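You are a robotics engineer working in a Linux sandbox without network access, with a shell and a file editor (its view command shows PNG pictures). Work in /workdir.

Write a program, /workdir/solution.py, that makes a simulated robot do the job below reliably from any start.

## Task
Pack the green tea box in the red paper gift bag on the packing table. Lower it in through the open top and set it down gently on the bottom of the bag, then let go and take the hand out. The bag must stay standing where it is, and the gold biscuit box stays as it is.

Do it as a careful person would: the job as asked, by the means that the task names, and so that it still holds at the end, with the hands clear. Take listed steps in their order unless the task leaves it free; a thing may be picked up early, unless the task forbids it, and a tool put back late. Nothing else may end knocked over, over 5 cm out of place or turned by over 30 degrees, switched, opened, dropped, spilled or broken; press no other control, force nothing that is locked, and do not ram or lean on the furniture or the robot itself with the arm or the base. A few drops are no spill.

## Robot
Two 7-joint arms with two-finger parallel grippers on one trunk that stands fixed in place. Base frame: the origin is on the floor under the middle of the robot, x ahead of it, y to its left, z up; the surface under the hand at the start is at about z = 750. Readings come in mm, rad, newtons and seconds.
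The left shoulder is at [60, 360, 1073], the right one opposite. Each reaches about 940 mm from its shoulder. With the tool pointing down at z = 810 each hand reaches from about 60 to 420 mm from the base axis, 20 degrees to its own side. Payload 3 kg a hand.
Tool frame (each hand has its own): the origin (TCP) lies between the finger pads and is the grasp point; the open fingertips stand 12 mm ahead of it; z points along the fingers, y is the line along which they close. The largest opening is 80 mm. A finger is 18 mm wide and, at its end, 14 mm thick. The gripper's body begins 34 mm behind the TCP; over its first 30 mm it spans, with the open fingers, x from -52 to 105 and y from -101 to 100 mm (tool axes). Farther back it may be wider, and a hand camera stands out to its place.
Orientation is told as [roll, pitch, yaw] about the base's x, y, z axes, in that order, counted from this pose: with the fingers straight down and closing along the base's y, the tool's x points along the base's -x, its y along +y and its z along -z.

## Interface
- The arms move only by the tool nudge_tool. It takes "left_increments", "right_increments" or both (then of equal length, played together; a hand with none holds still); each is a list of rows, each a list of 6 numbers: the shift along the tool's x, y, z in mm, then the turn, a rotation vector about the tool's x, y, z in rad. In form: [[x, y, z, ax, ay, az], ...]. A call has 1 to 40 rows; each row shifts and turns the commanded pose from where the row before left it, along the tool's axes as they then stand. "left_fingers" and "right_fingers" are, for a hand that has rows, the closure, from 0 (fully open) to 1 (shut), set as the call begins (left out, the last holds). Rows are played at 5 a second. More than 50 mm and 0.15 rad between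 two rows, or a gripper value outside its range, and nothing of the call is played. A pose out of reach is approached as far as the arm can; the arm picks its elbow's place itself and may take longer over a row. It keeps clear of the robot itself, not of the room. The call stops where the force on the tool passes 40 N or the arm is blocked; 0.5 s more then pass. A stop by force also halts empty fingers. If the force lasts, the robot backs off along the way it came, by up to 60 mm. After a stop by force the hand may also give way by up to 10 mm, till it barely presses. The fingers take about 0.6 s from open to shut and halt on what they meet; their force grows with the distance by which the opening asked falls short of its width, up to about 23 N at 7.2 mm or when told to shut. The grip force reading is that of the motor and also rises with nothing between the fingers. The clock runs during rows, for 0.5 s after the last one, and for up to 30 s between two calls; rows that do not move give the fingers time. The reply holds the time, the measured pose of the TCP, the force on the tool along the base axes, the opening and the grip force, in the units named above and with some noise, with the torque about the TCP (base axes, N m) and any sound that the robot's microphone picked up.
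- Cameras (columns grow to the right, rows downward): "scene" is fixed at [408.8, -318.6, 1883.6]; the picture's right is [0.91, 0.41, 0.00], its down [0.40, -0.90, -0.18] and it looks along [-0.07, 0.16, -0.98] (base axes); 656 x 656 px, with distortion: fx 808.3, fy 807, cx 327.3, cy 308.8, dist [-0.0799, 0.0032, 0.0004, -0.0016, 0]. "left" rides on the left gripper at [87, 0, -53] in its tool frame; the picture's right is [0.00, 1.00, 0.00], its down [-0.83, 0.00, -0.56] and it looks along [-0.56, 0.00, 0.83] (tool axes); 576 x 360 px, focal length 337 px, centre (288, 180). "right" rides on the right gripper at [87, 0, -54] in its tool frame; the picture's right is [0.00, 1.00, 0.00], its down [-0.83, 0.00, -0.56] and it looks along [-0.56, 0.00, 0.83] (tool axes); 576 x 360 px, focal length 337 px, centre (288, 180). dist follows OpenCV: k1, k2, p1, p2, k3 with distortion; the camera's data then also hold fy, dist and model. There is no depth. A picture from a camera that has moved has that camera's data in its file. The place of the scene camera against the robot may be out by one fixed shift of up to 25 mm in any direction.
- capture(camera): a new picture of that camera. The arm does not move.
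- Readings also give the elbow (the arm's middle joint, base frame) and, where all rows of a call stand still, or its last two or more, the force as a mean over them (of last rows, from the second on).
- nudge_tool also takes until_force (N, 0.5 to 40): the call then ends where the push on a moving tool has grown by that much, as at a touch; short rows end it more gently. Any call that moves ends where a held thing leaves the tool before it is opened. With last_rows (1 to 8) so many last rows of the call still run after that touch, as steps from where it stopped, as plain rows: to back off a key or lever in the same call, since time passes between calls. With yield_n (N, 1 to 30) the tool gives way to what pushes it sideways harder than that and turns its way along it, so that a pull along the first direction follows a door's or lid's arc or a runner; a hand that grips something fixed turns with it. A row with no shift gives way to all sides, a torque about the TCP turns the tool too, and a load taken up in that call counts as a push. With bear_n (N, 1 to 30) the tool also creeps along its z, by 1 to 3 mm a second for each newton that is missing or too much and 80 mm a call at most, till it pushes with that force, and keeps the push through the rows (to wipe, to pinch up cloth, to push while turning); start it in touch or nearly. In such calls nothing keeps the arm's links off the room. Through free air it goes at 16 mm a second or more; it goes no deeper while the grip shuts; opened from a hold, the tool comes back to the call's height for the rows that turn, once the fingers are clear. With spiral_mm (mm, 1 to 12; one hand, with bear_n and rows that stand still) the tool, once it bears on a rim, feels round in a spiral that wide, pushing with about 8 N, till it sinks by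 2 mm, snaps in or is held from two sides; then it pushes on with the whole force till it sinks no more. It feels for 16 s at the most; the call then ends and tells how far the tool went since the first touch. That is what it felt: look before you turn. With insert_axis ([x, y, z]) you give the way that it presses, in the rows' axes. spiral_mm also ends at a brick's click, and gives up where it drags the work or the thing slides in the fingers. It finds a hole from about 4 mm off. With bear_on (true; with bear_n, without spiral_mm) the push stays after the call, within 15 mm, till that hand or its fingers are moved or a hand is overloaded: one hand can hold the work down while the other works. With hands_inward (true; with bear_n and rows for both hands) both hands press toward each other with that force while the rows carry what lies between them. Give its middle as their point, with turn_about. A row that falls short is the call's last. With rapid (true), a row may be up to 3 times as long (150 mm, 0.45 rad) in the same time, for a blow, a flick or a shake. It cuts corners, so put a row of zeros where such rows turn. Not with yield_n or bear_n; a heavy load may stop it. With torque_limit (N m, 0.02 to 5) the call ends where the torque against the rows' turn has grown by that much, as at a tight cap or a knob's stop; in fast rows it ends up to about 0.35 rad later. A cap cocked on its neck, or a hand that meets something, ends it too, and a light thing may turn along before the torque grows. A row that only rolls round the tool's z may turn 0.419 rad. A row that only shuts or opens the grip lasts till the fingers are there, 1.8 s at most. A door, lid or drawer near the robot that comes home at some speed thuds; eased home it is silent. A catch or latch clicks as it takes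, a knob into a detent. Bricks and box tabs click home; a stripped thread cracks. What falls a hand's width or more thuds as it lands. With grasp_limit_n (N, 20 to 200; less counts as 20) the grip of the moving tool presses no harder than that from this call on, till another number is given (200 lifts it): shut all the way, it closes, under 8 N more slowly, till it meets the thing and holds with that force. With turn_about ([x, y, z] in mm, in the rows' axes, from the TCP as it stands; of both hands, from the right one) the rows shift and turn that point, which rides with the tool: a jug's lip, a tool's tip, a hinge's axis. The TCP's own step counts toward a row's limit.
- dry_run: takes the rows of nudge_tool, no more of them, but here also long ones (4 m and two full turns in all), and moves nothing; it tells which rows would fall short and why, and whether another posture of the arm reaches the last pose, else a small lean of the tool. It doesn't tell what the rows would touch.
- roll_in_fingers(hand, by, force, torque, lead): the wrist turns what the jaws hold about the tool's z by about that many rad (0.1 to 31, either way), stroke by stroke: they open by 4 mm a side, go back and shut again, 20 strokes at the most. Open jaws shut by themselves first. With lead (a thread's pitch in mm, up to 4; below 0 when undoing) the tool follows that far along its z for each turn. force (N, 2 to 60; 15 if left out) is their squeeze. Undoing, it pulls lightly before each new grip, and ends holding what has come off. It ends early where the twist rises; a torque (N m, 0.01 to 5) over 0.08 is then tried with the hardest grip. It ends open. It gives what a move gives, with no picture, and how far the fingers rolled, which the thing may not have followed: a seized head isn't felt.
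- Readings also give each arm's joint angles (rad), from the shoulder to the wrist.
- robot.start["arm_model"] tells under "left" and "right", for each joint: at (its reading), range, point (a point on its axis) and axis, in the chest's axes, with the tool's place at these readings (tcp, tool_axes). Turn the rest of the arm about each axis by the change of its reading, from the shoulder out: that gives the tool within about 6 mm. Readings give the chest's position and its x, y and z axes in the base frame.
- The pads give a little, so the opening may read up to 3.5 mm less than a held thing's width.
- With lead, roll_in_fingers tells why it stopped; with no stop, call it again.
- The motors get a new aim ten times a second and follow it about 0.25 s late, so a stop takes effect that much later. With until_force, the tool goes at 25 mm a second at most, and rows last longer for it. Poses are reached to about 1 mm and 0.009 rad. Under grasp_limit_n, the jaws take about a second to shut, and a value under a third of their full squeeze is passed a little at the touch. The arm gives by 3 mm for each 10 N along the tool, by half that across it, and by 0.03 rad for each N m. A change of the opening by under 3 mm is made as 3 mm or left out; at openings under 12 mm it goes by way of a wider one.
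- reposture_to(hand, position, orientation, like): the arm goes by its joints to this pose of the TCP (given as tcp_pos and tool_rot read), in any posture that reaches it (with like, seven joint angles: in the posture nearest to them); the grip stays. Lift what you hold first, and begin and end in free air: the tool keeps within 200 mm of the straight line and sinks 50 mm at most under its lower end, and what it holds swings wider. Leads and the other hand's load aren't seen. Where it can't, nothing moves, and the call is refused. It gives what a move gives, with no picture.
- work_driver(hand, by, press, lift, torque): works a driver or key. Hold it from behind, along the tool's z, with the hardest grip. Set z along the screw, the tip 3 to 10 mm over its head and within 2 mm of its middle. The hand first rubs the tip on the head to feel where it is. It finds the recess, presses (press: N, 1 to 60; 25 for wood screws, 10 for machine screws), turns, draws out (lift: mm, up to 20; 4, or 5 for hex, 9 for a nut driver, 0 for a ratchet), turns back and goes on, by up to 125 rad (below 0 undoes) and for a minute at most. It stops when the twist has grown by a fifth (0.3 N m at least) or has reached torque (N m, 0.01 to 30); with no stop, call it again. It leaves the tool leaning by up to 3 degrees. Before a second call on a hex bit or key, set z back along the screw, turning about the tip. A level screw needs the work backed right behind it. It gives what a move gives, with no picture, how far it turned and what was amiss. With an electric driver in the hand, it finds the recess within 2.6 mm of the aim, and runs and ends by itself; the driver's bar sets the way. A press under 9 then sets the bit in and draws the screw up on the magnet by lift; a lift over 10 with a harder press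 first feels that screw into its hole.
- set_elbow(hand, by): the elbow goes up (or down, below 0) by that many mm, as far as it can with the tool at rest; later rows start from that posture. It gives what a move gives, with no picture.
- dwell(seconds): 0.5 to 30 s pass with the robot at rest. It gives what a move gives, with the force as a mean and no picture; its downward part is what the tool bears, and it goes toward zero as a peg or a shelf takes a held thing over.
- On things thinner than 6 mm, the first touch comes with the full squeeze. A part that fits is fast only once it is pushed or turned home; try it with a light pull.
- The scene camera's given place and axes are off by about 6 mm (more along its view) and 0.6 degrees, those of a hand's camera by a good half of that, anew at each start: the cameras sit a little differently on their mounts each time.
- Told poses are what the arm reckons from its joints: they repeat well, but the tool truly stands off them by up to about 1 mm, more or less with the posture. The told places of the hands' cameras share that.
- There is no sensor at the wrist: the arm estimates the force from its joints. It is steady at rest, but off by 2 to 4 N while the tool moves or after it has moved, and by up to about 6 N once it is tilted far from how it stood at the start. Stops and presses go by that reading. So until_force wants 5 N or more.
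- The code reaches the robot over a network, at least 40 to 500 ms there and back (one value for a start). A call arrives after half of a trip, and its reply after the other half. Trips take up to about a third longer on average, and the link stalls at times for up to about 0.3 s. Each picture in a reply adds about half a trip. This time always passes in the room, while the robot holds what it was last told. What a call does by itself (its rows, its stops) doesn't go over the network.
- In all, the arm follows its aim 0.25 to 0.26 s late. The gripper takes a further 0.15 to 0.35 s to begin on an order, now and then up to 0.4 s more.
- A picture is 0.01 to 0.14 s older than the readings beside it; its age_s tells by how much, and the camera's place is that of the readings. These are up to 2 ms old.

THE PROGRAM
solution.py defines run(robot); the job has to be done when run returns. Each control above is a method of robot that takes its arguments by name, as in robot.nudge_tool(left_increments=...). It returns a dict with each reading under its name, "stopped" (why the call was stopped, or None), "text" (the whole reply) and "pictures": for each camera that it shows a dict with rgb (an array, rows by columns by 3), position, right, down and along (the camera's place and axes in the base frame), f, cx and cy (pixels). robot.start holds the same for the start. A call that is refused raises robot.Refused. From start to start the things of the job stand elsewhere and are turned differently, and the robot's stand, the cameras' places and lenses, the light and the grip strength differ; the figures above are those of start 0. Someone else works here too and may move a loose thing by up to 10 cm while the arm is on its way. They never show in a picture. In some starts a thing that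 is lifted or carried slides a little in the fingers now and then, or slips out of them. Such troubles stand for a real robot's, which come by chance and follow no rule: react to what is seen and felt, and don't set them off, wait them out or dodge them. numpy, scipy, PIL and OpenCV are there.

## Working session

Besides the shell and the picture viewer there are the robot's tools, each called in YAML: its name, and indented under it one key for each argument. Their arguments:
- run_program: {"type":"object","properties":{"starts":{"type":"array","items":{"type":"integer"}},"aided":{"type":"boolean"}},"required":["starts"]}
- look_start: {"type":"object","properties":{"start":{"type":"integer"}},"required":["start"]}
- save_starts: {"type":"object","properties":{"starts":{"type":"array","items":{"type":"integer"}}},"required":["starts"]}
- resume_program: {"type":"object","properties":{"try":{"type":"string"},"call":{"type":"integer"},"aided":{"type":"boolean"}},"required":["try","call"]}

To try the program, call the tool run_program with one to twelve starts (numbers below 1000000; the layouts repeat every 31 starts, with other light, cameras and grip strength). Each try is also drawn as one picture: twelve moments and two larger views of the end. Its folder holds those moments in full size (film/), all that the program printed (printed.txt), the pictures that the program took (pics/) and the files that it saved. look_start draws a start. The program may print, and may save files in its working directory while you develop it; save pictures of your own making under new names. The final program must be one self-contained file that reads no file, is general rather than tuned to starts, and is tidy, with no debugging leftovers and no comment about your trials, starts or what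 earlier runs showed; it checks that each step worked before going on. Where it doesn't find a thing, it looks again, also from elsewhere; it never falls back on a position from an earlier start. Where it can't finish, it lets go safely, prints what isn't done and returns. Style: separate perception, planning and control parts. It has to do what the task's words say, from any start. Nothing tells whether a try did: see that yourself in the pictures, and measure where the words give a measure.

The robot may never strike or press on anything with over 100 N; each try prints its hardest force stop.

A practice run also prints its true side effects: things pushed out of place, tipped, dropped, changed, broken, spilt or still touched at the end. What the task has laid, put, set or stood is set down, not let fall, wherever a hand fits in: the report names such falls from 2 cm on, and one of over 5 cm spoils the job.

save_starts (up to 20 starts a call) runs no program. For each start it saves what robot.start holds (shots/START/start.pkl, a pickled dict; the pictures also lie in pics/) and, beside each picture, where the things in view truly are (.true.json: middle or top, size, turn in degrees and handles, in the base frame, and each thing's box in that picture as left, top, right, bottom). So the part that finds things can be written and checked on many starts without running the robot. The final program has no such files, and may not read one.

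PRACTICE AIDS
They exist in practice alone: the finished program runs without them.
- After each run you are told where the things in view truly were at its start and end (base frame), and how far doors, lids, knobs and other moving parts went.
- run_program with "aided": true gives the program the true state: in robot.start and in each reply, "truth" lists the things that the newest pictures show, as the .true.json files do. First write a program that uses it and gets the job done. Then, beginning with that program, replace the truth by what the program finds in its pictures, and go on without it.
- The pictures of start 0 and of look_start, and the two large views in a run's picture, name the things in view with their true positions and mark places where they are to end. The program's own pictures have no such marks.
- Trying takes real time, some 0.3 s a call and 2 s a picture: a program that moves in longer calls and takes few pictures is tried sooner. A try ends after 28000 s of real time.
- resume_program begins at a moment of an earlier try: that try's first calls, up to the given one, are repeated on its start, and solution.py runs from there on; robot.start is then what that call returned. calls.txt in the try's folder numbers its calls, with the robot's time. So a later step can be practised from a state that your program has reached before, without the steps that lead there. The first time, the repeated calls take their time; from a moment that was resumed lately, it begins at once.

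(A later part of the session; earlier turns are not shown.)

```bash
cd /workdir && wc -l src/*.py && ls dev && cat src/0_head.py && cat src/1_perception.py | head -520
```

```text
  202 src/0_head.py
  435 src/1_perception.py
  738 src/2_planning.py
  134 src/3_control.py
  434 src/4_job.py
 1943 total
b.sh
build.sh
cases.py
col.py
cord.py
e_wrap.py
ed.py
fake.py
fing.py
fing2.py
fing3.py
lay.py
lay_0.pkl
lay_1.pkl
lay_10.pkl
lay_11.pkl
lay_12.pkl
lay_13.pkl
lay_14.pkl
lay_15.pkl
lay_16.pkl
lay_17.pkl
lay_18.pkl
lay_19.pkl
lay_2.pkl
lay_20.pkl
lay_21.pkl
lay_22.pkl
lay_23.pkl
lay_24.pkl
lay_25.pkl
lay_26.pkl
lay_27.pkl
lay_28.pkl
lay_29.pkl
lay_3.pkl
lay_30.pkl
lay_31.pkl
lay_32.pkl
lay_33.pkl
lay_34.pkl
lay_35.pkl
lay_36.pkl
lay_37.pkl
lay_38.pkl
lay_39.pkl
lay_4.pkl
lay_5.pkl
lay_6.pkl
lay_7.pkl
lay_8.pkl
lay_9.pkl
lg.sh
lib0.py
logsheet.py
m.png
m2.png
m_left.png
m_right.png
m_scene.png
many.sh
mont.py
ov.py
ov2.py
ov3.py
ovh.py
par.sh
pics.py
r2.sh
risk.py
riskmap.py
sheet.py
slips.py
sol.py
sol_a.py
sol_b.py
sol_base.py
sol_c.py
sol_v10.py
sol_v8_tested.py
solution_final_v11.py
solution_final_v12.py
src_v1
src_v10
src_v11
src_v12
src_v13_dropped
src_v14
src_v14a
src_v15
src_v16
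src_v2
src_v3
src_v4
src_v5
src_v6
src_v7
src_v8
src_v9
story.py
t_207.py
t_210.py
t_210b.py
t_back.py
t_bagtrack.py
t_box.py
t_cl.py
t_clut.py
t_dbg.py
t_elbow.py
t_fall.py
t_fit.py
t_flat.py
t_gap.py
t_gl.py
t_gloss.py
t_green.py
t_held.py
t_held2.py
t_held3.py
t_held4.py
t_hov.py
t_l1.py
t_margin.py
t_mc.py
t_mount.py
t_mount2.py
t_pen.py
t_pillar.py
t_pk.py
t_plan.py
t_prof.py
t_re.py
t_rim.py
t_rough.py
t_slide.py
t_stamp.py
t_stamp2.py
t_stamp3.py
t_start.py
t_stuck.py
t_top.py
t_way.py
t_why.py
tail.py
tail_drag.py
tail_drop.py
tail_flat.py
tail_gold0.py
tail_gold1.py
tail_log14a.py
tail_low.py
tail_pen.py
tail_plan.py
tail_shelf.py
tail_slip.py
tail_stuck.py
tail_x.py
tr.py
tri.py
"""Pack the green tea box in the red paper gift bag.

The hand with its camera is as wide as the bag's mouth, and the bag is deeper than the hand is long.
So the box is gripped near one upper corner with the hand leaning towards its camera: the lean keeps
the forearm above the rim and lets the hand enter one side after the other. It goes in beside the
cord handle, which hangs into the middle of the bag.

If the box slips out of the fingers, it is found again and stood upright. Should it have pushed the
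marker pen away, the pen is laid back at the end.

Lengths are in mm, angles in rad, places in the base frame. The parts: shapes, perception, planning,
control, and the job itself.
"""
from copy import copy
from dataclasses import dataclass, replace
from functools import cached_property
from itertools import accumulate, islice, product, tee

import cv2
import numpy as np
from scipy.ndimage import map_coordinates
from scipy.optimize import least_squares
from scipy.spatial.distance import cdist
from scipy.spatial.transform import Rotation

# ======================================================================================================
# Shapes
# ======================================================================================================

HANDS = ("left", "right")
CAMERAS = ("scene", *HANDS)
UP = np.array([0.0, 0.0, 1.0])
TABLE_Z = 750.0
RIM_Z = TABLE_Z + 296.0     # where the pale lining meets the red edge
BAG_SIZE = (368.0, 166.0, 305.0)

# Length, width and height of a box as it stands upright, lies on its narrow side or lies flat.
UPRIGHT, ON_SIDE, FLAT = (90.0, 45.0, 130.0), (130.0, 45.0, 90.0), (130.0, 90.0, 45.0)

# The marker pen on the table; its length points to the cap. The white barrel's middle lies behind its own.
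PEN, BARREL_LENGTH, BARREL_BEHIND = (138.0, 18.0, 19.0), 82.0, 22.0

# The rim from above, anticlockwise: x along the bag, y away from the robot. The ends are folded in.
HALF_RIM = np.array([[0, -73], [75, -70], [150, -68], [182, -69.5], [171.5, -35], [161, 0], [171.5, 35],
                     [182, 68.5], [150, 69.5], [75, 76], [0, 80.5]])
RIM_OUTLINE = np.vstack([HALF_RIM, HALF_RIM[-2:0:-1] * [-1, 1]])


def direction(angle):
    return np.array([np.cos(angle), np.sin(angle), 0.0])


def yaw_matrix(angle):
    cos, sin = np.cos(angle), np.sin(angle)
    return np.array([[cos, -sin, 0.0], [sin, cos, 0.0], [0.0, 0.0, 1.0]])


def turn_matrix(vector):
    return cv2.Rodrigues(np.asarray(vector, float))[0]


def turn_vector(matrix):
    return Rotation.from_matrix(matrix).as_rotvec()


def azimuth(vector):
    return float(np.arctan2(vector[1], vector[0]))


def wrap(angle, period=2 * np.pi):
    return (angle + period / 2) % period - period / 2


def at_height(point, z):
    return np.array([point[0], point[1], z], float)


def flat_distance(a, b):
    return float(np.hypot(a[0] - b[0], a[1] - b[1]))


@dataclass(frozen=True, eq=False)
class Frame:
    """A measured tool pose; the columns of axes are the tool's x, y and z."""
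    point: np.ndarray
    axes: np.ndarray


@dataclass(frozen=True, eq=False)
class Pose:
    """A tool pose, told by how it differs from one with the fingers straight down.

    heading is the azimuth of the side that carries the camera; lean tilts the wrist to that side, and
    roll tilts it to the right of that.
    """
    point: np.ndarray
    heading: float
    lean: float
    roll: float = 0.0

    @cached_property
    def axes(self):
        return yaw_matrix(self.heading) @ turn_matrix([0, self.lean, 0]) @ turn_matrix([np.pi + self.roll, 0, 0])

    @staticmethod
    def of(frame):
        heading, lean, roll = Rotation.from_matrix(frame.axes).as_euler("ZYX")
        return Pose(frame.point, heading, lean, wrap(roll - np.pi))

    def shifted(self, shift):
        return replace(self, point=self.point + shift)

    def raised_to(self, z):
        return replace(self, point=at_height(self.point, z))

    def backed(self, distance):
        return self.shifted(-distance * self.axes[:, 2])

    def going_with(self, box, moved):
        """The pose that is to the moved box what this one is to the box."""
        turn = wrap(moved.yaw - box.yaw, np.pi)
        point = moved.centre + yaw_matrix(turn) @ (self.point - box.centre)
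        return replace(self, point=point, heading=self.heading + turn)

    def towards(self, goal, share, swing):
        """That share of the way to the goal, on which the heading turns by swing in all."""
        return Pose(self.point + share * (goal.point - self.point), self.heading + share * swing,
                    self.lean + share * (goal.lean - self.lean), self.roll + share * (goal.roll - self.roll))

    def steps_to(self, goal, shift, turn):
        """Even steps to the goal, none longer than shift and turn; the heading takes the short way."""
        swing = wrap(goal.heading - self.heading)
        angle = np.linalg.norm([swing, goal.lean - self.lean, goal.roll - self.roll])
        count = max(1, int(np.ceil(max(np.linalg.norm(goal.point - self.point) / shift, angle / turn))))
        return [self.towards(goal, share, swing) for share in np.arange(1, count + 1) / count]


@dataclass(frozen=True, eq=False)
class Block:
    """A cuboid; the columns of axes run along its length, width and height."""
    centre: np.ndarray
    axes: np.ndarray
    size: tuple

    SIGNS = np.array(list(product((-0.5, 0.5), repeat=3)))

    @staticmethod
    def resting(place, yaw, size):
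        return Block(at_height(place, TABLE_Z + size[2] / 2), yaw_matrix(yaw), size)

    @property
    def yaw(self):
        return azimuth(self.axes[:, 0])

    @property
    def corners(self):
        return self.centre + (self.SIGNS * self.size) @ self.axes.T

    def distance(self, points):
        """Signed distance of points from the surface."""
        beyond = np.abs((points - self.centre) @ self.axes) - np.array(self.size) / 2
        return np.linalg.norm(np.maximum(beyond, 0), axis=-1) + np.minimum(beyond.max(axis=-1), 0)

    def seen_from(self, tool):
        """The same cuboid in the frame of a tool."""
        return Block((self.centre - tool.point) @ tool.axes, tool.axes.T @ self.axes, self.size)

    def carried_by(self, tool):
        """The inverse of seen_from."""
        return Block(tool.point + tool.axes @ self.centre, tool.axes @ self.axes, self.size)


@dataclass(frozen=True, eq=False)
class Bag:
    """The standing bag: the middle of its rim and the direction of its length."""
    centre: np.ndarray
    yaw: float

    def point(self, along, across, height):
        return at_height(self.centre, TABLE_Z) + yaw_matrix(self.yaw) @ [along, across, height]

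    @property
    def rim(self):
        return self.centre + RIM_OUTLINE @ yaw_matrix(self.yaw)[:, :2].T

    @property
    def rim_points(self):
        return np.linspace(self.rim, np.roll(self.rim, -1, axis=0), 8, endpoint=False).reshape(-1, 3)

    @property
    def block(self):
        return Block.resting(self.centre, self.yaw, BAG_SIZE)

    def holds(self, box):
        return self.block.distance(box.centre) < -20.0


def displacement(thing, other, radius):
    """How far the ends of a box or bag of that half length lie from those of the other."""
    return flat_distance(thing.centre, other.centre) + radius * abs(wrap(thing.yaw - other.yaw, np.pi))


# ======================================================================================================
# Perception
# ======================================================================================================

MOUNT_SPREAD = np.array([2.0, 2.0, 4.0, 0.002, 0.002, 0.004])   # how far a camera may sit off its told place
FINGER_LINE = 0.22        # a hand camera sees its own fingers below this many focal lengths under the centre
GLOSS_SINE = 0.7          # an upright printed face mirrors the table unless it is seen more steeply than this
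PAD_OUTLINE = np.array([[10, 0, 7.8], [10, 8.5, 7.8], [10, 8.5, -7], [10, 7.5, -7], [1, 7.5, -7]])
PAD_EDGES = ((0, 1), (1, 2), (3, 4))
WORKSPACE = ((100.0, 1200.0), (-1050.0, 1050.0))


class View:
    """One picture with its camera, and maps of the colours that matter."""

    def __init__(self, picture, on_hand, mount):
        self.origin = np.array(picture["position"], float)
        self.axes = Rotation.from_matrix(np.column_stack([picture[k] for k in ("right", "down", "along")])).as_matrix()
        self.mount = mount
        self.lens = np.array([[picture["f"], 0, picture["cx"]],
                              [0, picture.get("fy", picture["f"]), picture["cy"]], [0, 0, 1]], float)
        self.distortion = np.array(picture.get("dist", np.zeros(5)), float)
        self.height, self.width = picture["rgb"].shape[:2]
        self.free_rows = min(self.height, int(picture["cy"] + FINGER_LINE * picture["f"])) if on_hand else self.height

        light = np.log(cv2.GaussianBlur(picture["rgb"].astype(np.float32), (0, 0), 0.7) + 4)
        self.brightness = light[..., 1]
        self.redness, self.blueness = light[..., 0] - light[..., 1], light[..., 2] - light[..., 1]
        wood = (np.abs(self.redness - 0.2) < 0.12) & (np.abs(self.blueness + 0.55) < 0.25)
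        self.wood_blueness = float(np.median(self.blueness[wood])) if wood.sum() > 500 else -0.55
        self.grey = (self.blueness > self.wood_blueness + 0.33) & (np.abs(self.redness) < 0.3)
        self.white = self.grey & (self.brightness > np.median(self.brightness) - 0.2)
        self.magenta = self.redness + 0.5 * self.blueness
        vivid = np.clip(np.minimum(-self.magenta - 0.2, -self.redness + 0.05) / 0.4, 0, 1)
        in_glare = np.clip(np.minimum(-self.redness, 0.3 - self.blueness) / 0.25, 0, 1)
        near_vivid = cv2.dilate(cv2.erode((vivid > 0.5).astype(np.uint8), np.ones((3, 3))), np.ones((63, 63)))
        self.green = np.maximum(vivid, in_glare * near_vivid)
        self.gold = (np.clip((self.wood_blueness - self.blueness - 0.12) / 0.36, 0, 1)
                     * np.clip((0.65 - self.redness) / 0.2, 0, 1) * np.clip((self.redness + 0.05) / 0.15, 0, 1))
        self.red = (self.redness > 0.5) & (self.magenta > 0.2)
        self.paper = (self.blueness > -0.42) & (np.abs(self.redness - 0.03) < 0.15)
        self.warmth = np.clip(self.redness - 0.3 * self.blueness, 0, 0.9)

    def mounted(self, mount):
        view = copy(self)
        view.mount = mount
        return view

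    def frame(self, mount=None):
        """The camera's origin and axes, corrected for how it sits on its mount."""
        mount = self.mount if mount is None else mount
        return self.origin + self.axes @ mount[:3], self.axes @ turn_matrix(mount[3:])

    def project(self, points, mount=None):
        """Pixels of points; far outside the picture for what is behind or beside the camera."""
        origin, axes = self.frame(mount)
        local = (points - origin) @ axes
        x, y = np.clip(local[:, :2] / np.maximum(local[:, 2:], 1.0), -50, 50).T
        k1, k2, p1, p2, k3 = self.distortion
        r = np.minimum(x * x + y * y, 1.0)
        scale = 1 + r * (k1 + r * (k2 + r * k3))
        near = r < 1.0
        u = x * scale + near * (2 * p1 * x * y + p2 * (r + 2 * x * x))
        v = y * scale + near * (2 * p2 * x * y + p1 * (r + 2 * y * y))
        return np.column_stack([u, v]) * np.diag(self.lens)[:2] + self.lens[:2, 2] - 0.5

    def on_level(self, pixels, z):
        """Where the rays of the pixels meet the level z."""
        origin, axes = self.frame()
        flat = cv2.undistortPoints(np.reshape(pixels, (-1, 1, 2)) + 0.5, self.lens, self.distortion)[:, 0]
        rays = np.column_stack([flat, np.ones(len(flat))]) @ axes.T
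        return origin + rays * ((z - origin[2]) / np.minimum(rays[:, 2:], -1e-3))

    def shows(self, pixels, margin=0.0, rows=None):
        limit = np.array([self.width, rows or self.free_rows]) - 1 - margin
        return np.all((pixels >= margin) & (pixels <= limit), axis=-1)

    @staticmethod
    def sample(image, pixels):
        return map_coordinates(np.asarray(image, np.float32), [pixels[..., 1], pixels[..., 0]], order=1, mode="nearest")


def in_workspace(point):
    return all(low < value < high for value, (low, high) in zip(point, WORKSPACE))


def level_grid(cell, z, border=0.0):
    """Points all over the workspace at that height, by x and y."""
    xs, ys = (np.arange(low - border, high + border, cell) for low, high in WORKSPACE)
    return np.stack(np.meshgrid(xs, ys, [z], indexing="ij"), axis=-1)[:, :, 0]


# ---- Fitting outlines to edges -----------------------------------------------------------------------

@dataclass
class Outline:
    """Samples on the edges of a model, each a weighted mean of the model's vertices."""
    weights: np.ndarray
    pixels: np.ndarray
    normals: np.ndarray

    @staticmethod
    def of(view, vertices, edges, count):
        """Sample each edge (from, to, a point on its inner side) count(from, to) times; the normals point outward."""
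        weights, tangents, insides = [np.zeros((0, len(vertices)))], [np.zeros((0, 3))], [np.zeros((0, 3))]
        for a, b, inside in edges:
            share = np.linspace(0, 1, 2 * count(a, b) + 1)[1::2]
            rows = np.zeros((len(share), len(vertices)))
            rows[:, a], rows[:, b] = 1 - share, share
< truncated lines 479-524 >
...-----------------

def fit_mount(view, tool, opening):
    """The correction to a hand camera's told place that puts the black finger pads where it sees them, or None."""
    pad = PAD_OUTLINE + [0, opening / 2, 0]
    pads = [tool.point + (pad * [1, side, 1]) @ tool.axes.T for side in (1, -1)]
    vertices = np.vstack(pads)
    edges = [(len(pad) * k + a, len(pad) * k + b, pads[k].mean(axis=0)) for k in (0, 1) for a, b in PAD_EDGES]
    outline = Outline.of(view, vertices, edges, lambda a, b: 12)

    def contrast(mount):
        pixels = view.project(outline.weights @ vertices, mount)
        outside, inside = (view.sample(view.brightness, pixels + k * outline.normals) for k in (4, -4))
        return np.clip(outside - inside, -0.7, 0.7).sum()

    across, along = np.arange(-9, 9.1, 1.5), np.arange(-20, 21, 2)
    mount = max((np.array([*shift, 0, 0, 0]) for shift in product(across, across, along)), key=contrast)
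    for reach in (6, 4, 3):
        outline = Outline.of(view.mounted(mount), vertices, edges, lambda a, b: 12)
        found = outline.select(view.shows(outline.pixels, 3, view.height)).snapped(view.brightness, reach, 0.2)
        mount = solve(lambda x: robust(found.misfit(view, vertices, x), reach / 4), mount, MOUNT_SPREAD)
    return mount if np.sum(np.abs(found.misfit(view, vertices, mount)) < 1.0) > 36 else None


# ---- Boxes -------------------------------------------------------------------------------------------

def faces_shown(view, block):
    """By corner and axis, whether that face is in sight, and whether it shows the box's colour for sure."""
    eye, size = (view.frame()[0] - block.centre) @ block.axes, np.array(block.size)
    ahead = 2 * Block.SIGNS * eye - size / 2
    glossy = (size == size.min()) & (np.abs(block.axes[2]) < 0.7)
    return ahead > 0, ahead > glossy * GLOSS_SINE * np.linalg.norm(eye)


def silhouette(view, block):
    """The edges of a box that bound its colour in the picture."""
    (in_sight, coloured), corners, edges = faces_shown(view, block), block.corners, []
    for a, (axis, step) in product(range(8), enumerate((4, 2, 1))):
        faces = [other for other in range(3) if other != axis and in_sight[a, other]]
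        if not a & step and len(faces) == 1 and coloured[a, faces[0]]:
            edges.append((a, a + step, corners[coloured[:, faces[0]]].mean(axis=0)))
    pixels = view.project(corners)
    counts = np.clip(cdist(pixels, pixels) / 3, 1, 120).astype(int)
    return Outline.of(view, corners, edges, lambda a, b: counts[a, b])


def fit_block(view, colour, make_block, spread, reaches, rows=None):
    """Fit make_block(x) to the border of a colour; gives the block and how many samples were (matched, in view)."""
    x = np.zeros(len(spread))
    for reach in reaches:
        outline = silhouette(view, make_block(x))
        outline = outline.select(view.shows(outline.pixels, 3, rows))
        edges = outline.snapped(-colour, reach, 0.25)
        if len(edges.pixels) < 10:
            return make_block(x), 0, len(outline.pixels)
        x = solve(lambda y: robust(edges.misfit(view, make_block(y).corners), reach / 3), x, np.array(spread))
    block = make_block(x)
    return block, int(np.sum(np.abs(edges.misfit(view, block.corners)) < reaches[-1] / 2)), len(outline.pixels)


def drawn(view, block, faces):
    """The mask of where the picture would show those faces, each given as a choice of corners."""
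    mask = np.zeros((view.height, view.width), np.uint8)
    corners = np.round(view.project(block.corners) * 8).astype(np.int32)
    for face in faces:
        if face.any():
            cv2.fillConvexPoly(mask, cv2.convexHull(corners[face]), 1, shift=3)
    return mask[:view.free_rows] > 0


def overlap(view, block, blob):
    """How well a box and a patch of its colour cover each other, from 0 to 1."""
    coloured, whole = drawn(view, block, faces_shown(view, block)[1].T), drawn(view, block, [np.ones(8, bool)])
    blob = blob[:view.free_rows]
    return np.sum(whole & blob) / max(np.sum(coloured | blob), 1)


def colour_blobs(view, colour, areas=(1200, 60000)):
    """The patches of a colour within reach whose area lies in that range, as (mask, middle pixel); largest first."""
    mask = cv2.morphologyEx((colour > 0.5).astype(np.uint8), cv2.MORPH_OPEN, np.ones((3, 3)))
    mask = cv2.morphologyEx(mask, cv2.MORPH_CLOSE, np.ones((5, 5)))
    mask[view.free_rows:] = 0
    count, labels, stats, middles = cv2.connectedComponentsWithStats(mask)
    blobs = []
    for i in sorted(range(1, count), key=lambda i: -stats[i, cv2.CC_STAT_AREA]):
        place = view.on_level(middles[i], TABLE_Z + 70)[0]
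        area = stats[i, cv2.CC_STAT_AREA] * (np.linalg.norm(place - view.origin) / view.lens[0, 0]) ** 2
        if in_workspace(place) and areas[0] < area < areas[1]:
            blobs.append((labels == i, middles[i]))
    return blobs[:4]


@dataclass
class Sighting:
    block: Block
    match: float      # 0 to 1: how well the cuboid explains the picture
    whole: bool       # all of it lies in the picture


def sight_box(view, colour, sizes):
    """The best explanation of a colour in the picture by a box resting on the table, or None."""
    sightings = []
    for (blob, middle), size in product(colour_blobs(view, colour), sizes):
        places = view.on_level(np.array([middle, middle]), TABLE_Z + size[2] * np.array([[0.6], [0.9]]))
        guesses = [Block.resting(place, yaw, size) for place in places for yaw in np.arange(0, np.pi, np.pi / 18)]
        for guess in sorted(guesses, key=lambda block: -overlap(view, block, blob))[:2]:
            sighting = refit_box(view, colour, guess)
            sighting.match = (sighting.match + overlap(view, sighting.block, blob)) / 2
            sightings.append(sighting)
    return max(sightings, key=lambda s: s.match, default=None)


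def sight_tea(view):
    return sight_box(view, view.green, (UPRIGHT, ON_SIDE, FLAT))


def sight_gold(view):
    """Depending on the light, the gold box is much or only a little yellower than the wood."""
    sightings = (sight_box(view, np.minimum(gain * view.gold, 1), (UPRIGHT,)) for gain in (1.0, 1.6))
    return max(filter(None, sightings), key=lambda sighting: sighting.match, default=None)


def best_box(sightings, least_match):
    """The box of the best sighting that is good enough, or None; one that is cut off counts for less."""
    good = [sighting for sighting in sightings if sighting and sighting.match > least_match]
    return max(good, key=lambda sighting: sighting.match + 0.3 * sighting.whole).block if good else None


def refit_box(view, colour, guess, reaches=(10, 6, 3)):
    """Fit the place and turn of a resting box, starting from a guess."""
    def moved(x):
        return Block.resting(guess.centre[:2] + x[:2], guess.yaw + x[2], guess.size)

    block, matched, in_view = fit_block(view, colour, moved, (20.0, 20.0, 0.3), reaches)
    return Sighting(block, matched / max(in_view, 30), bool(view.shows(view.project(block.corners), 2).all()))


def fills_picture(view):
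    """Whether the tea box is so near that hardly anything shows beside it; its nearest edge may then look black."""
    return np.mean((view.green > 0.5) | (view.brightness < 2.8)) > 0.88


def sight_held_box(view, tool, expected):
    """The box between the fingers, in the tool's frame, or None; it can only slide and swing in their plane."""
    def moved(x):
        swing = turn_matrix([0, x[3], 0])
        return Block(swing @ expected.centre + x[:3], swing @ expected.axes, expected.size).carried_by(tool)

    spread, reaches = (10.0, 3.0, 10.0, 0.2), (90, 60, 40, 20, 10, 6)
    block, matched, in_view = fit_block(view, view.green, moved, spread, reaches, view.height)
    seen = matched > max(0.5 * in_view, 30) or (in_view < 60 and fills_picture(view))
    return block.seen_from(tool) if seen else None


# ---- The pen -----------------------------------------------------------------------------------------

def pen_match(view, pen):
    """How well the picture shows a bright barrel and a dark cap there, with no grey beside them, from 0 to 1."""
    def mean(image, ends, across):
        spots = np.array(list(product(np.linspace(*ends, 12), across, [0])))
        return view.sample(image, view.project(pen.centre + spots @ pen.axes.T)).mean()

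    barrel, cap, middle = (-58, 14), (25, 62), (-4, 0, 4)
    contrast = mean(view.brightness, barrel, middle) - mean(view.brightness, cap, middle)
    return min(mean(view.grey, barrel, middle), mean(view.grey, cap, middle) + 0.3, contrast / 0.8,
               1.2 - mean(view.grey, (-60, 60), (-18, 18)))


def sight_pen(view):
    """The pen, found by its barrel, if all of it lies in the picture; else None."""
    matches = {}
    for blob, _ in colour_blobs(view, view.white, (600, 2600)):
        points = view.on_level(np.argwhere(blob)[:, ::-1].astype(float), TABLE_Z + PEN[2] / 2)
        middle, sides, angle = cv2.minAreaRect(points[:, :2].astype(np.float32))
        for yaw in np.radians(angle + 90 * np.argmax(sides) + np.array([0, 180])):
            pen = Block.resting(at_height(middle, 0) + BARREL_BEHIND * direction(yaw), yaw, PEN)
            if abs(max(sides) - BARREL_LENGTH) < 12 and view.shows(view.project(pen.corners)).all():
                matches[pen] = pen_match(view, pen)
    return max((pen for pen in matches if matches[pen] > 0.8), key=matches.get, default=None)


# ---- The bag -----------------------------------------------------------------------------------------

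def guess_bag(view):
    """Search the level of the rim for a red line round a pale inside; gives (score, bag)."""
    cell, half = 6.0, 36
    grid = level_grid(cell, RIM_Z, 200.0)
    pixels = view.project(grid.reshape(-1, 3))
    seen = view.shows(pixels)

    ridge = cv2.morphologyEx(view.redness, cv2.MORPH_TOPHAT, np.ones((7, 7))) > 0.15
    red = (view.red | (ridge & (view.redness > 0.28))).astype(np.uint8)
    border = cv2.dilate(red, np.ones((7, 7))) & cv2.dilate(view.paper.astype(np.uint8), np.ones((9, 9)))
    line, inside = ((view.sample(image, pixels) * seen).reshape(grid.shape[:2]).astype(np.float32)
                    for image in (border, view.paper - 0.7 - view.red))
    line = cv2.GaussianBlur(cv2.dilate(line, np.ones((2, 2)), anchor=(0, 0)), (0, 0), 0.8)

    best = (-np.inf, None)
    for yaw in np.arange(0, np.pi, np.pi / 45):
        corners = np.round((RIM_OUTLINE @ yaw_matrix(yaw)[:2, :2].T / cell + half)[:, ::-1]).astype(np.int32)
        ring, area = np.zeros((2, 2 * half + 1, 2 * half + 1), np.float32)
        cv2.polylines(ring, [corners], True, 1)
        cv2.fillPoly(area, [corners], 1)
        score = cv2.filter2D(line, -1, ring / ring.sum()) + 0.6 * cv2.filter2D(inside, -1, area / area.sum())
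        if score.max() > best[0]:
            centre = grid[np.unravel_index(np.argmax(score), score.shape)]
            best = (float(score.max()), Bag(centre, yaw if direction(yaw + np.pi / 2) @ centre > 0 else yaw - np.pi))
    return best


@dataclass
class RimFit:
    bag: Bag
    match: float      # the share of the rim in view that was found where the fit has it
    length: float     # how much of the rim was found there
    ends: float       # how much of that lies on the folded ends, which fix the place along the bag


def fit_rim(view, guess, reaches=(14, 9, 5, 3), spacing=5.0):
    """Fit the bag's place to the line where its lining ends, starting from a guess."""
    def moved(x):
        return Bag(guess.centre + [x[0], x[1], 0], guess.yaw + x[2])

    hidden = cv2.dilate((view.green > 0.5).astype(np.uint8), np.ones((9, 9)))
    x = np.zeros(3)
    for reach in reaches:
        rim = moved(x).rim
        edges = [(i, (i + 1) % len(rim), rim.mean(axis=0)) for i in range(len(rim))]
        outline = Outline.of(view, rim, edges, lambda a, b: round(np.linalg.norm(rim[a] - rim[b]) / spacing))
        outline = outline.select(view.shows(outline.pixels, 4) & (view.sample(hidden, outline.pixels) < 0.5))
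        found = outline.snapped(view.warmth, reach, 0.1)
        if len(found.pixels) < 10:
            return RimFit(guess, 0.0, 0.0, 0.0)
        x = solve(lambda y: robust(found.misfit(view, moved(y).rim), reach / 3), x, np.array([30.0, 30.0, 0.2]))
    good = np.abs(found.misfit(view, moved(x).rim)) < 2.5
    on_ends = found.weights @ (np.abs(RIM_OUTLINE[:, 1]) < 60) > 0
    return RimFit(moved(x), good.sum() / len(outline.pixels), spacing * good.sum(), spacing * np.sum(good & on_ends))


def shows_in_place(view, bag):
    """Whether the little of the rim that a close picture shows, a piece of an end among it, lies where it should."""
    fit = fit_rim(view, bag, (20, 12, 6, 4), 1.5)
    return fit.match > 0.85 and fit.ends > 5 and displacement(fit.bag, bag, 100.0) < 10


# ---- The table ---------------------------------------------------------------------------------------

def plain_wood(view):
    """The mask of where a picture shows the table's wood, smooth and of the same hue as round about."""
    wood = (view.redness > 0.05) & (view.redness < 0.45) & (np.abs(view.blueness - view.wood_blueness) < 0.3)
    smooth = cv2.morphologyEx(view.brightness, cv2.MORPH_GRADIENT, np.ones((3, 3))) < 0.3
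    hue = np.clip(128 + 400 * cv2.GaussianBlur(view.magenta, (0, 0), 2), 0, 255).astype(np.uint8)
    other_wood = cv2.morphologyEx(cv2.subtract(hue, cv2.medianBlur(hue, 71)), cv2.MORPH_OPEN, np.ones((9, 9))) > 18
    return cv2.erode((wood & smooth & ~other_wood).astype(np.uint8), np.ones((3, 3)))


class Clutter:
    """What may lie round a thing: the space, as high as small things get, that no picture sees through."""
    CELL, LEVELS = 5.0, TABLE_Z + np.array([0.0, 20.0, 35.0, 55.0, 85.0])

    def __init__(self, views, thing):
        grid = level_grid(self.CELL, TABLE_Z)
        points, woods = grid.reshape(-1, 3), [plain_wood(view) for view in views]
        self.corner, self.rooms = grid[0, 0, :2], []
        free = (thing.distance(points) < 20.0).reshape(grid.shape[:2]).astype(np.uint8)
        for level in self.LEVELS[:-1]:
            for view, wood in zip(views, woods):
                pixels = view.project(points + (level - TABLE_Z) * UP)
                free |= (view.shows(pixels) & (view.sample(wood, pixels) > 0.5)).reshape(free.shape)
            free = cv2.morphologyEx(free, cv2.MORPH_CLOSE, np.ones((3, 3)))
            free = cv2.morphologyEx(free, cv2.MORPH_OPEN, np.ones((5, 5)))
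            patches = cv2.connectedComponents(free, connectivity=4)[1]
            free = (patches == patches.flat[np.argmin(thing.distance(points + UP))]).astype(np.uint8)
            self.rooms.append(self.CELL * cv2.distanceTransform(free, cv2.DIST_L2, 5))

    def distance(self, points):
        cells = (points[:, :2] - self.corner).T / self.CELL
        return np.min([np.hypot(map_coordinates(room, cells, order=1), np.maximum(points[:, 2] - top, 0))
                       for room, top in zip(self.rooms, self.LEVELS[1:])], axis=0)
```

```bash
cd /workdir && sed -n 68,130p src/1_perception.py; cat dev/t_held4.py; cat dev/t_held2.py
```

```text
        """Where the rays of the pixels meet the level z."""
        origin, axes = self.frame()
        flat = cv2.undistortPoints(np.reshape(pixels, (-1, 1, 2)) + 0.5, self.lens, self.distortion)[:, 0]
        rays = np.column_stack([flat, np.ones(len(flat))]) @ axes.T
        return origin + rays * ((z - origin[2]) / np.minimum(rays[:, 2:], -1e-3))

    def shows(self, pixels, margin=0.0, rows=None):
        limit = np.array([self.width, rows or self.free_rows]) - 1 - margin
        return np.all((pixels >= margin) & (pixels <= limit), axis=-1)

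    @staticmethod
    def sample(image, pixels):
        return map_coordinates(np.asarray(image, np.float32), [pixels[..., 1], pixels[..., 0]], order=1, mode="nearest")


def in_workspace(point):
    return all(low < value < high for value, (low, high) in zip(point, WORKSPACE))


def level_grid(cell, z, border=0.0):
    """Points all over the workspace at that height, by x and y."""
    xs, ys = (np.arange(low - border, high + border, cell) for low, high in WORKSPACE)
    return np.stack(np.meshgrid(xs, ys, [z], indexing="ij"), axis=-1)[:, :, 0]


# ---- Fitting outlines to edges -----------------------------------------------------------------------

@dataclass
class Outline:
    """Samples on the edges of a model, each a weighted mean of the model's vertices."""
    weights: np.ndarray
    pixels: np.ndarray
    normals: np.ndarray

    @staticmethod
    def of(view, vertices, edges, count):
        """Sample each edge (from, to, a point on its inner side) count(from, to) times; the normals point outward."""
        weights, tangents, insides = [np.zeros((0, len(vertices)))], [np.zeros((0, 3))], [np.zeros((0, 3))]
        for a, b, inside in edges:
            share = np.linspace(0, 1, 2 * count(a, b) + 1)[1::2]
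            rows = np.zeros((len(share), len(vertices)))
            rows[:, a], rows[:, b] = 1 - share, share
            weights.append(rows)
            tangents.append(np.tile(vertices[b] - vertices[a], (len(share), 1)))
            insides.append(np.tile(inside, (len(share), 1)))
        weights, tangents, insides = np.vstack(weights), np.vstack(tangents), np.vstack(insides)
        points = weights @ vertices
        pixels = view.project(points)
        normals = (view.project(points + 0.01 * tangents) - pixels)[:, ::-1] * [1, -1]
        normals /= np.linalg.norm(normals, axis=1, keepdims=True) + 1e-9
        inward = view.project(points + 0.01 * (insides - points)) - pixels
        normals *= -np.sign(np.sum(normals * inward, axis=1, keepdims=True))
        return Outline(weights, pixels, normals)

    def select(self, keep):
        return Outline(self.weights[keep], self.pixels[keep], self.normals[keep])

    def snapped(self, image, reach, least_step):
        """The samples moved along their normals to where the image rises most; those without an edge go."""
        offsets = np.arange(-reach - 2, reach + 2.1, 0.5)
        line = self.pixels[:, None] + offsets[:, None] * self.normals[:, None]
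        beside = self.normals[:, None, ::-1] * [1, -1]
        profile = sum(View.sample(image, line + k * beside) for k in (-1, 0, 1)) / 3
import sys,re; sys.path.insert(0,'dev')
from t_held2 import *
from scipy.spatial import ConvexHull
def new(view, tool, expected, info=None):
    def moved(x):
        swing = turn_matrix([0, x[3], 0])
        return Block(swing @ expected.centre + x[:3], swing @ expected.axes, expected.size)
    def misfit(x):
        sides = ConvexHull(view.project(moved(x).carried_by(tool).corners)).equations
        return np.max(border @ sides[:, :2].T + sides[:, 2], axis=1)
    vivid=np.clip(np.minimum(-view.magenta - 0.2, -view.redness + 0.05) / 0.4, 0, 1)
    mask = cv2.morphologyEx((cv2.GaussianBlur(vivid,(0,0),1.5) > 0.5).astype(np.uint8), cv2.MORPH_OPEN, np.ones((5, 5)))
    contours = cv2.findContours(mask, cv2.RETR_EXTERNAL, cv2.CHAIN_APPROX_NONE)[0]
    if not contours: return None
    border = max(contours, key=cv2.contourArea)[::4, 0].astype(float)
    border = border[view.shows(border, 3, view.height)]
    x = np.zeros(4)
    for scale in (30.0, 8.0, 2.0):
        x = solve(lambda y: robust(misfit(y), scale), x, np.array([10.0, 3.0, 10.0, 0.2]))
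    share=np.mean(np.abs(misfit(x)) < 4) if len(border) else 1
    if info is not None: info.update(border=border,block=moved(x))
    return moved(x),share,len(border)
# other grips from the logs
f='/tmp/othergrips.pkl'
if not os.path.exists(f):
    G=[]
    for lg in sorted(glob.glob('runs/058*/log.txt')+glob.glob('runs/064*/log.txt')+glob.glob('runs/05[47]*/log.txt')):
        n=int(lg.split('start')[1].split('/')[0]); P=None; step=None
        for line in open(lg):
            m=re.match(r'(Move|Pack) h(\d+) (\w) ln(-?\d+) o(-?\d+) w(\d+)',line)
            if m: step=m.groups()
            m=re.match(r'  pic(\d+)',line)
            if m: k=int(m[1])
            if 'sight_held_box' in line and step and step[0]=='Move':
                P=P or pickle.load(open(lg[:-7]+'pics.pkl','rb')); p=P[k]
                b=Block.resting([0,0],0,UPRIGHT if step[1]=='130' else ON_SIDE); o=float(step[4]); dep=22 if abs(o)==45 else 14 if step[5]=='70' else 9
                e=b.seen_from(Grip(0,np.radians(float(step[3])),o,dep,70).on(b))
                G.append((f"{lg[5:-8]} {k}",{q:p[q] for q in p if q not in('state','truth')},M[n,p['cam']],e,line.strip()))
    pickle.dump(G,open(f,'wb'))
G=pickle.load(open(f,'rb'))
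def case(i):
    if i<len(L): p,n,h,high=L[i]; return p[5:],load(p).mounted(M[n,h]),e0
    name,p,m,e,line=G[i-len(L)]; v=View(p,True,m); v.rgb=p['rgb']; return name+' '+line[15:],v,e
def work(i):
    name,v,e=case(i); t=tool_of(v,0); rng=np.random.default_rng(0); out=[]
    for k in range(3):
        sw=turn_matrix([0,rng.normal(0,.01),0]); ee=Block(sw@e.centre+rng.normal(0,1.2,3)*[1,0,1],sw@e.axes,e.size); r=new(v,t,ee)
        out.append([np.nan]*6 if not r else [*(r[0].centre-e.centre),np.degrees(turn_vector(r[0].axes @ e.axes.T)[1]),r[1],r[2]])
    return np.array(out)
if __name__=='__main__':
    from multiprocessing import Pool
    R=np.array(Pool(2).map(work,range(len(L)+len(G)))); pickle.dump(R,open('/tmp/held4.pkl','wb')); print(len(G))
    for name,A in (('pack',R[:len(L)]),('other',R[len(L):])):
        print(name,'share',np.nanpercentile(A[...,4],[0,1,5,50]),'n',np.nanpercentile(A[...,5],[0,1,50]),'std',np.nanpercentile(np.abs(A[...,:4]),[50,90,99],axis=(0,1)))
    T=[]
    for i,A in enumerate(R):
        if (np.isnan(A[:,0])|(np.abs(A[:,3])>5)|(np.linalg.norm(A[:,:3],axis=-1)>6)|(A[:,4]<0.7)).any():
            name,v,e=case(i); print(len(T),name,A[0].round(1),A[:,4].round(2)); info={}; new(v,tool_of(v,0),e,info)
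            im=v.rgb.astype(float); im=np.clip(im*min(90/im.mean(),3),0,255).astype(np.uint8)
            if info:
                for q in info['border']: cv2.circle(im,tuple(map(int,q)),2,(255,0,0),-1)
                cv2.polylines(im,[cv2.convexHull(v.project(info['block'].carried_by(tool_of(v,0)).corners).astype(np.int32))],True,(255,255,0),1)
            im=cv2.resize(im,(320,200),interpolation=cv2.INTER_AREA); cv2.putText(im,str(len(T)),(3,14),0,.5,(0,255,255),1); T.append(im)
    T=T[:40]; T+=[T[0]*0]*(-len(T)%5)
    Image.fromarray(np.vstack([np.hstack(T[i:i+5]) for i in range(0,len(T),5)])).save('dev/m.png')
import sys,os,pickle; sys.path.insert(0,'dev')
from t_210 import *
import sol
M=pickle.load(open('/tmp/m_new.pkl','rb'))
box=Block.resting([0,0],0,UPRIGHT); e0=box.seen_from(packing_grips(box)[0].on(box))
f='/tmp/hover.pkl'
if not os.path.exists(f):
    L=[]
    for j in sorted(glob.glob('runs/04[2-9]*/pics/*.json')+glob.glob('runs/0[56]*/pics/*.json')):
        if 'scene' in j or '/000_' in j or 'true' in j: continue
        d=json.load(open(j)); n=int(j.split('/')[1].split('start')[1]); h='left' if 'left' in j else 'right'
        z=d['position'][2]; a=d['along'][2]
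        if (n,h) in M and ((z>1190 and -0.85<a<-0.5) or (880<z<895 and -0.58<a<-0.53)):
            v=load(j[:-5]+'.png')
            if (v.green>.5).mean()>.35: L.append((j[:-5]+'.png',n,h,z>1000))
    pickle.dump(L,open(f,'wb'))
L=pickle.load(open(f,'rb')); print(len(L),sum(l[3] for l in L))
def variant(colour,firsts):
    def f(view, tool, expected):
        def moved(x):
            swing = turn_matrix([0, x[3], 0])
            return Block(swing @ expected.centre + x[:3], swing @ expected.axes, expected.size).carried_by(tool)
        spread, reaches = (10.0, 3.0, 10.0, 0.2), (90, 60, 40, 20, 10, 6)
        c=view.green if colour=='g' else np.clip(np.minimum(-view.magenta - 0.2, -view.redness + 0.05) / 0.4, 0, 1)
        block, matched, in_view = max((fit_block(view, c, moved, spread, reaches[k:], view.height) for k in firsts),key=lambda r:r[1])
        seen = matched > max(0.5 * in_view, 30) or (in_view < 60 and fills_picture(view))
        return (block.seen_from(tool),matched,in_view) if seen else None
    return f
VAR={'old':variant('g',(0,)),'g03':variant('g',(3,0)),'v0':variant('v',(0,)),'v03':variant('v',(3,0))}
def work(l):
    p,n,h,high=l; v=load(p).mounted(M[n,h]); t=tool_of(v,h); rng=np.random.default_rng(0); out={k:[] for k in VAR}
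    for i in range(4):
        sw=turn_matrix([0,rng.normal(0,.01),0]); ee=Block(sw@e0.centre+rng.normal(0,1.2,3)*[1,0,1],sw@e0.axes,e0.size)
        for k,f in VAR.items():
            r=f(v,t,ee); out[k].append([np.nan]*6 if not r else [*(r[0].centre-e0.centre),np.degrees(turn_vector(r[0].axes @ e0.axes.T)[1]),r[1],r[2]])
    return {k:np.array(o) for k,o in out.items()}
if __name__=='__main__':
    from multiprocessing import Pool
    R=Pool(2).map(work,L); pickle.dump(R,open('/tmp/hover_res.pkl','wb'))
    for high in (True,False):
        for k in VAR:
            A=np.array([r[k] for r,l in zip(R,L) if l[3]==high]); none=np.isnan(A[...,0]); bad=(np.abs(A[...,3])>6)|(np.linalg.norm(A[...,:3],axis=-1)>7)
            print(high,k,'none',none.mean().round(4),'off',bad.mean().round(4),'pics',(none|bad).any(1).sum(),'of',len(A))
```

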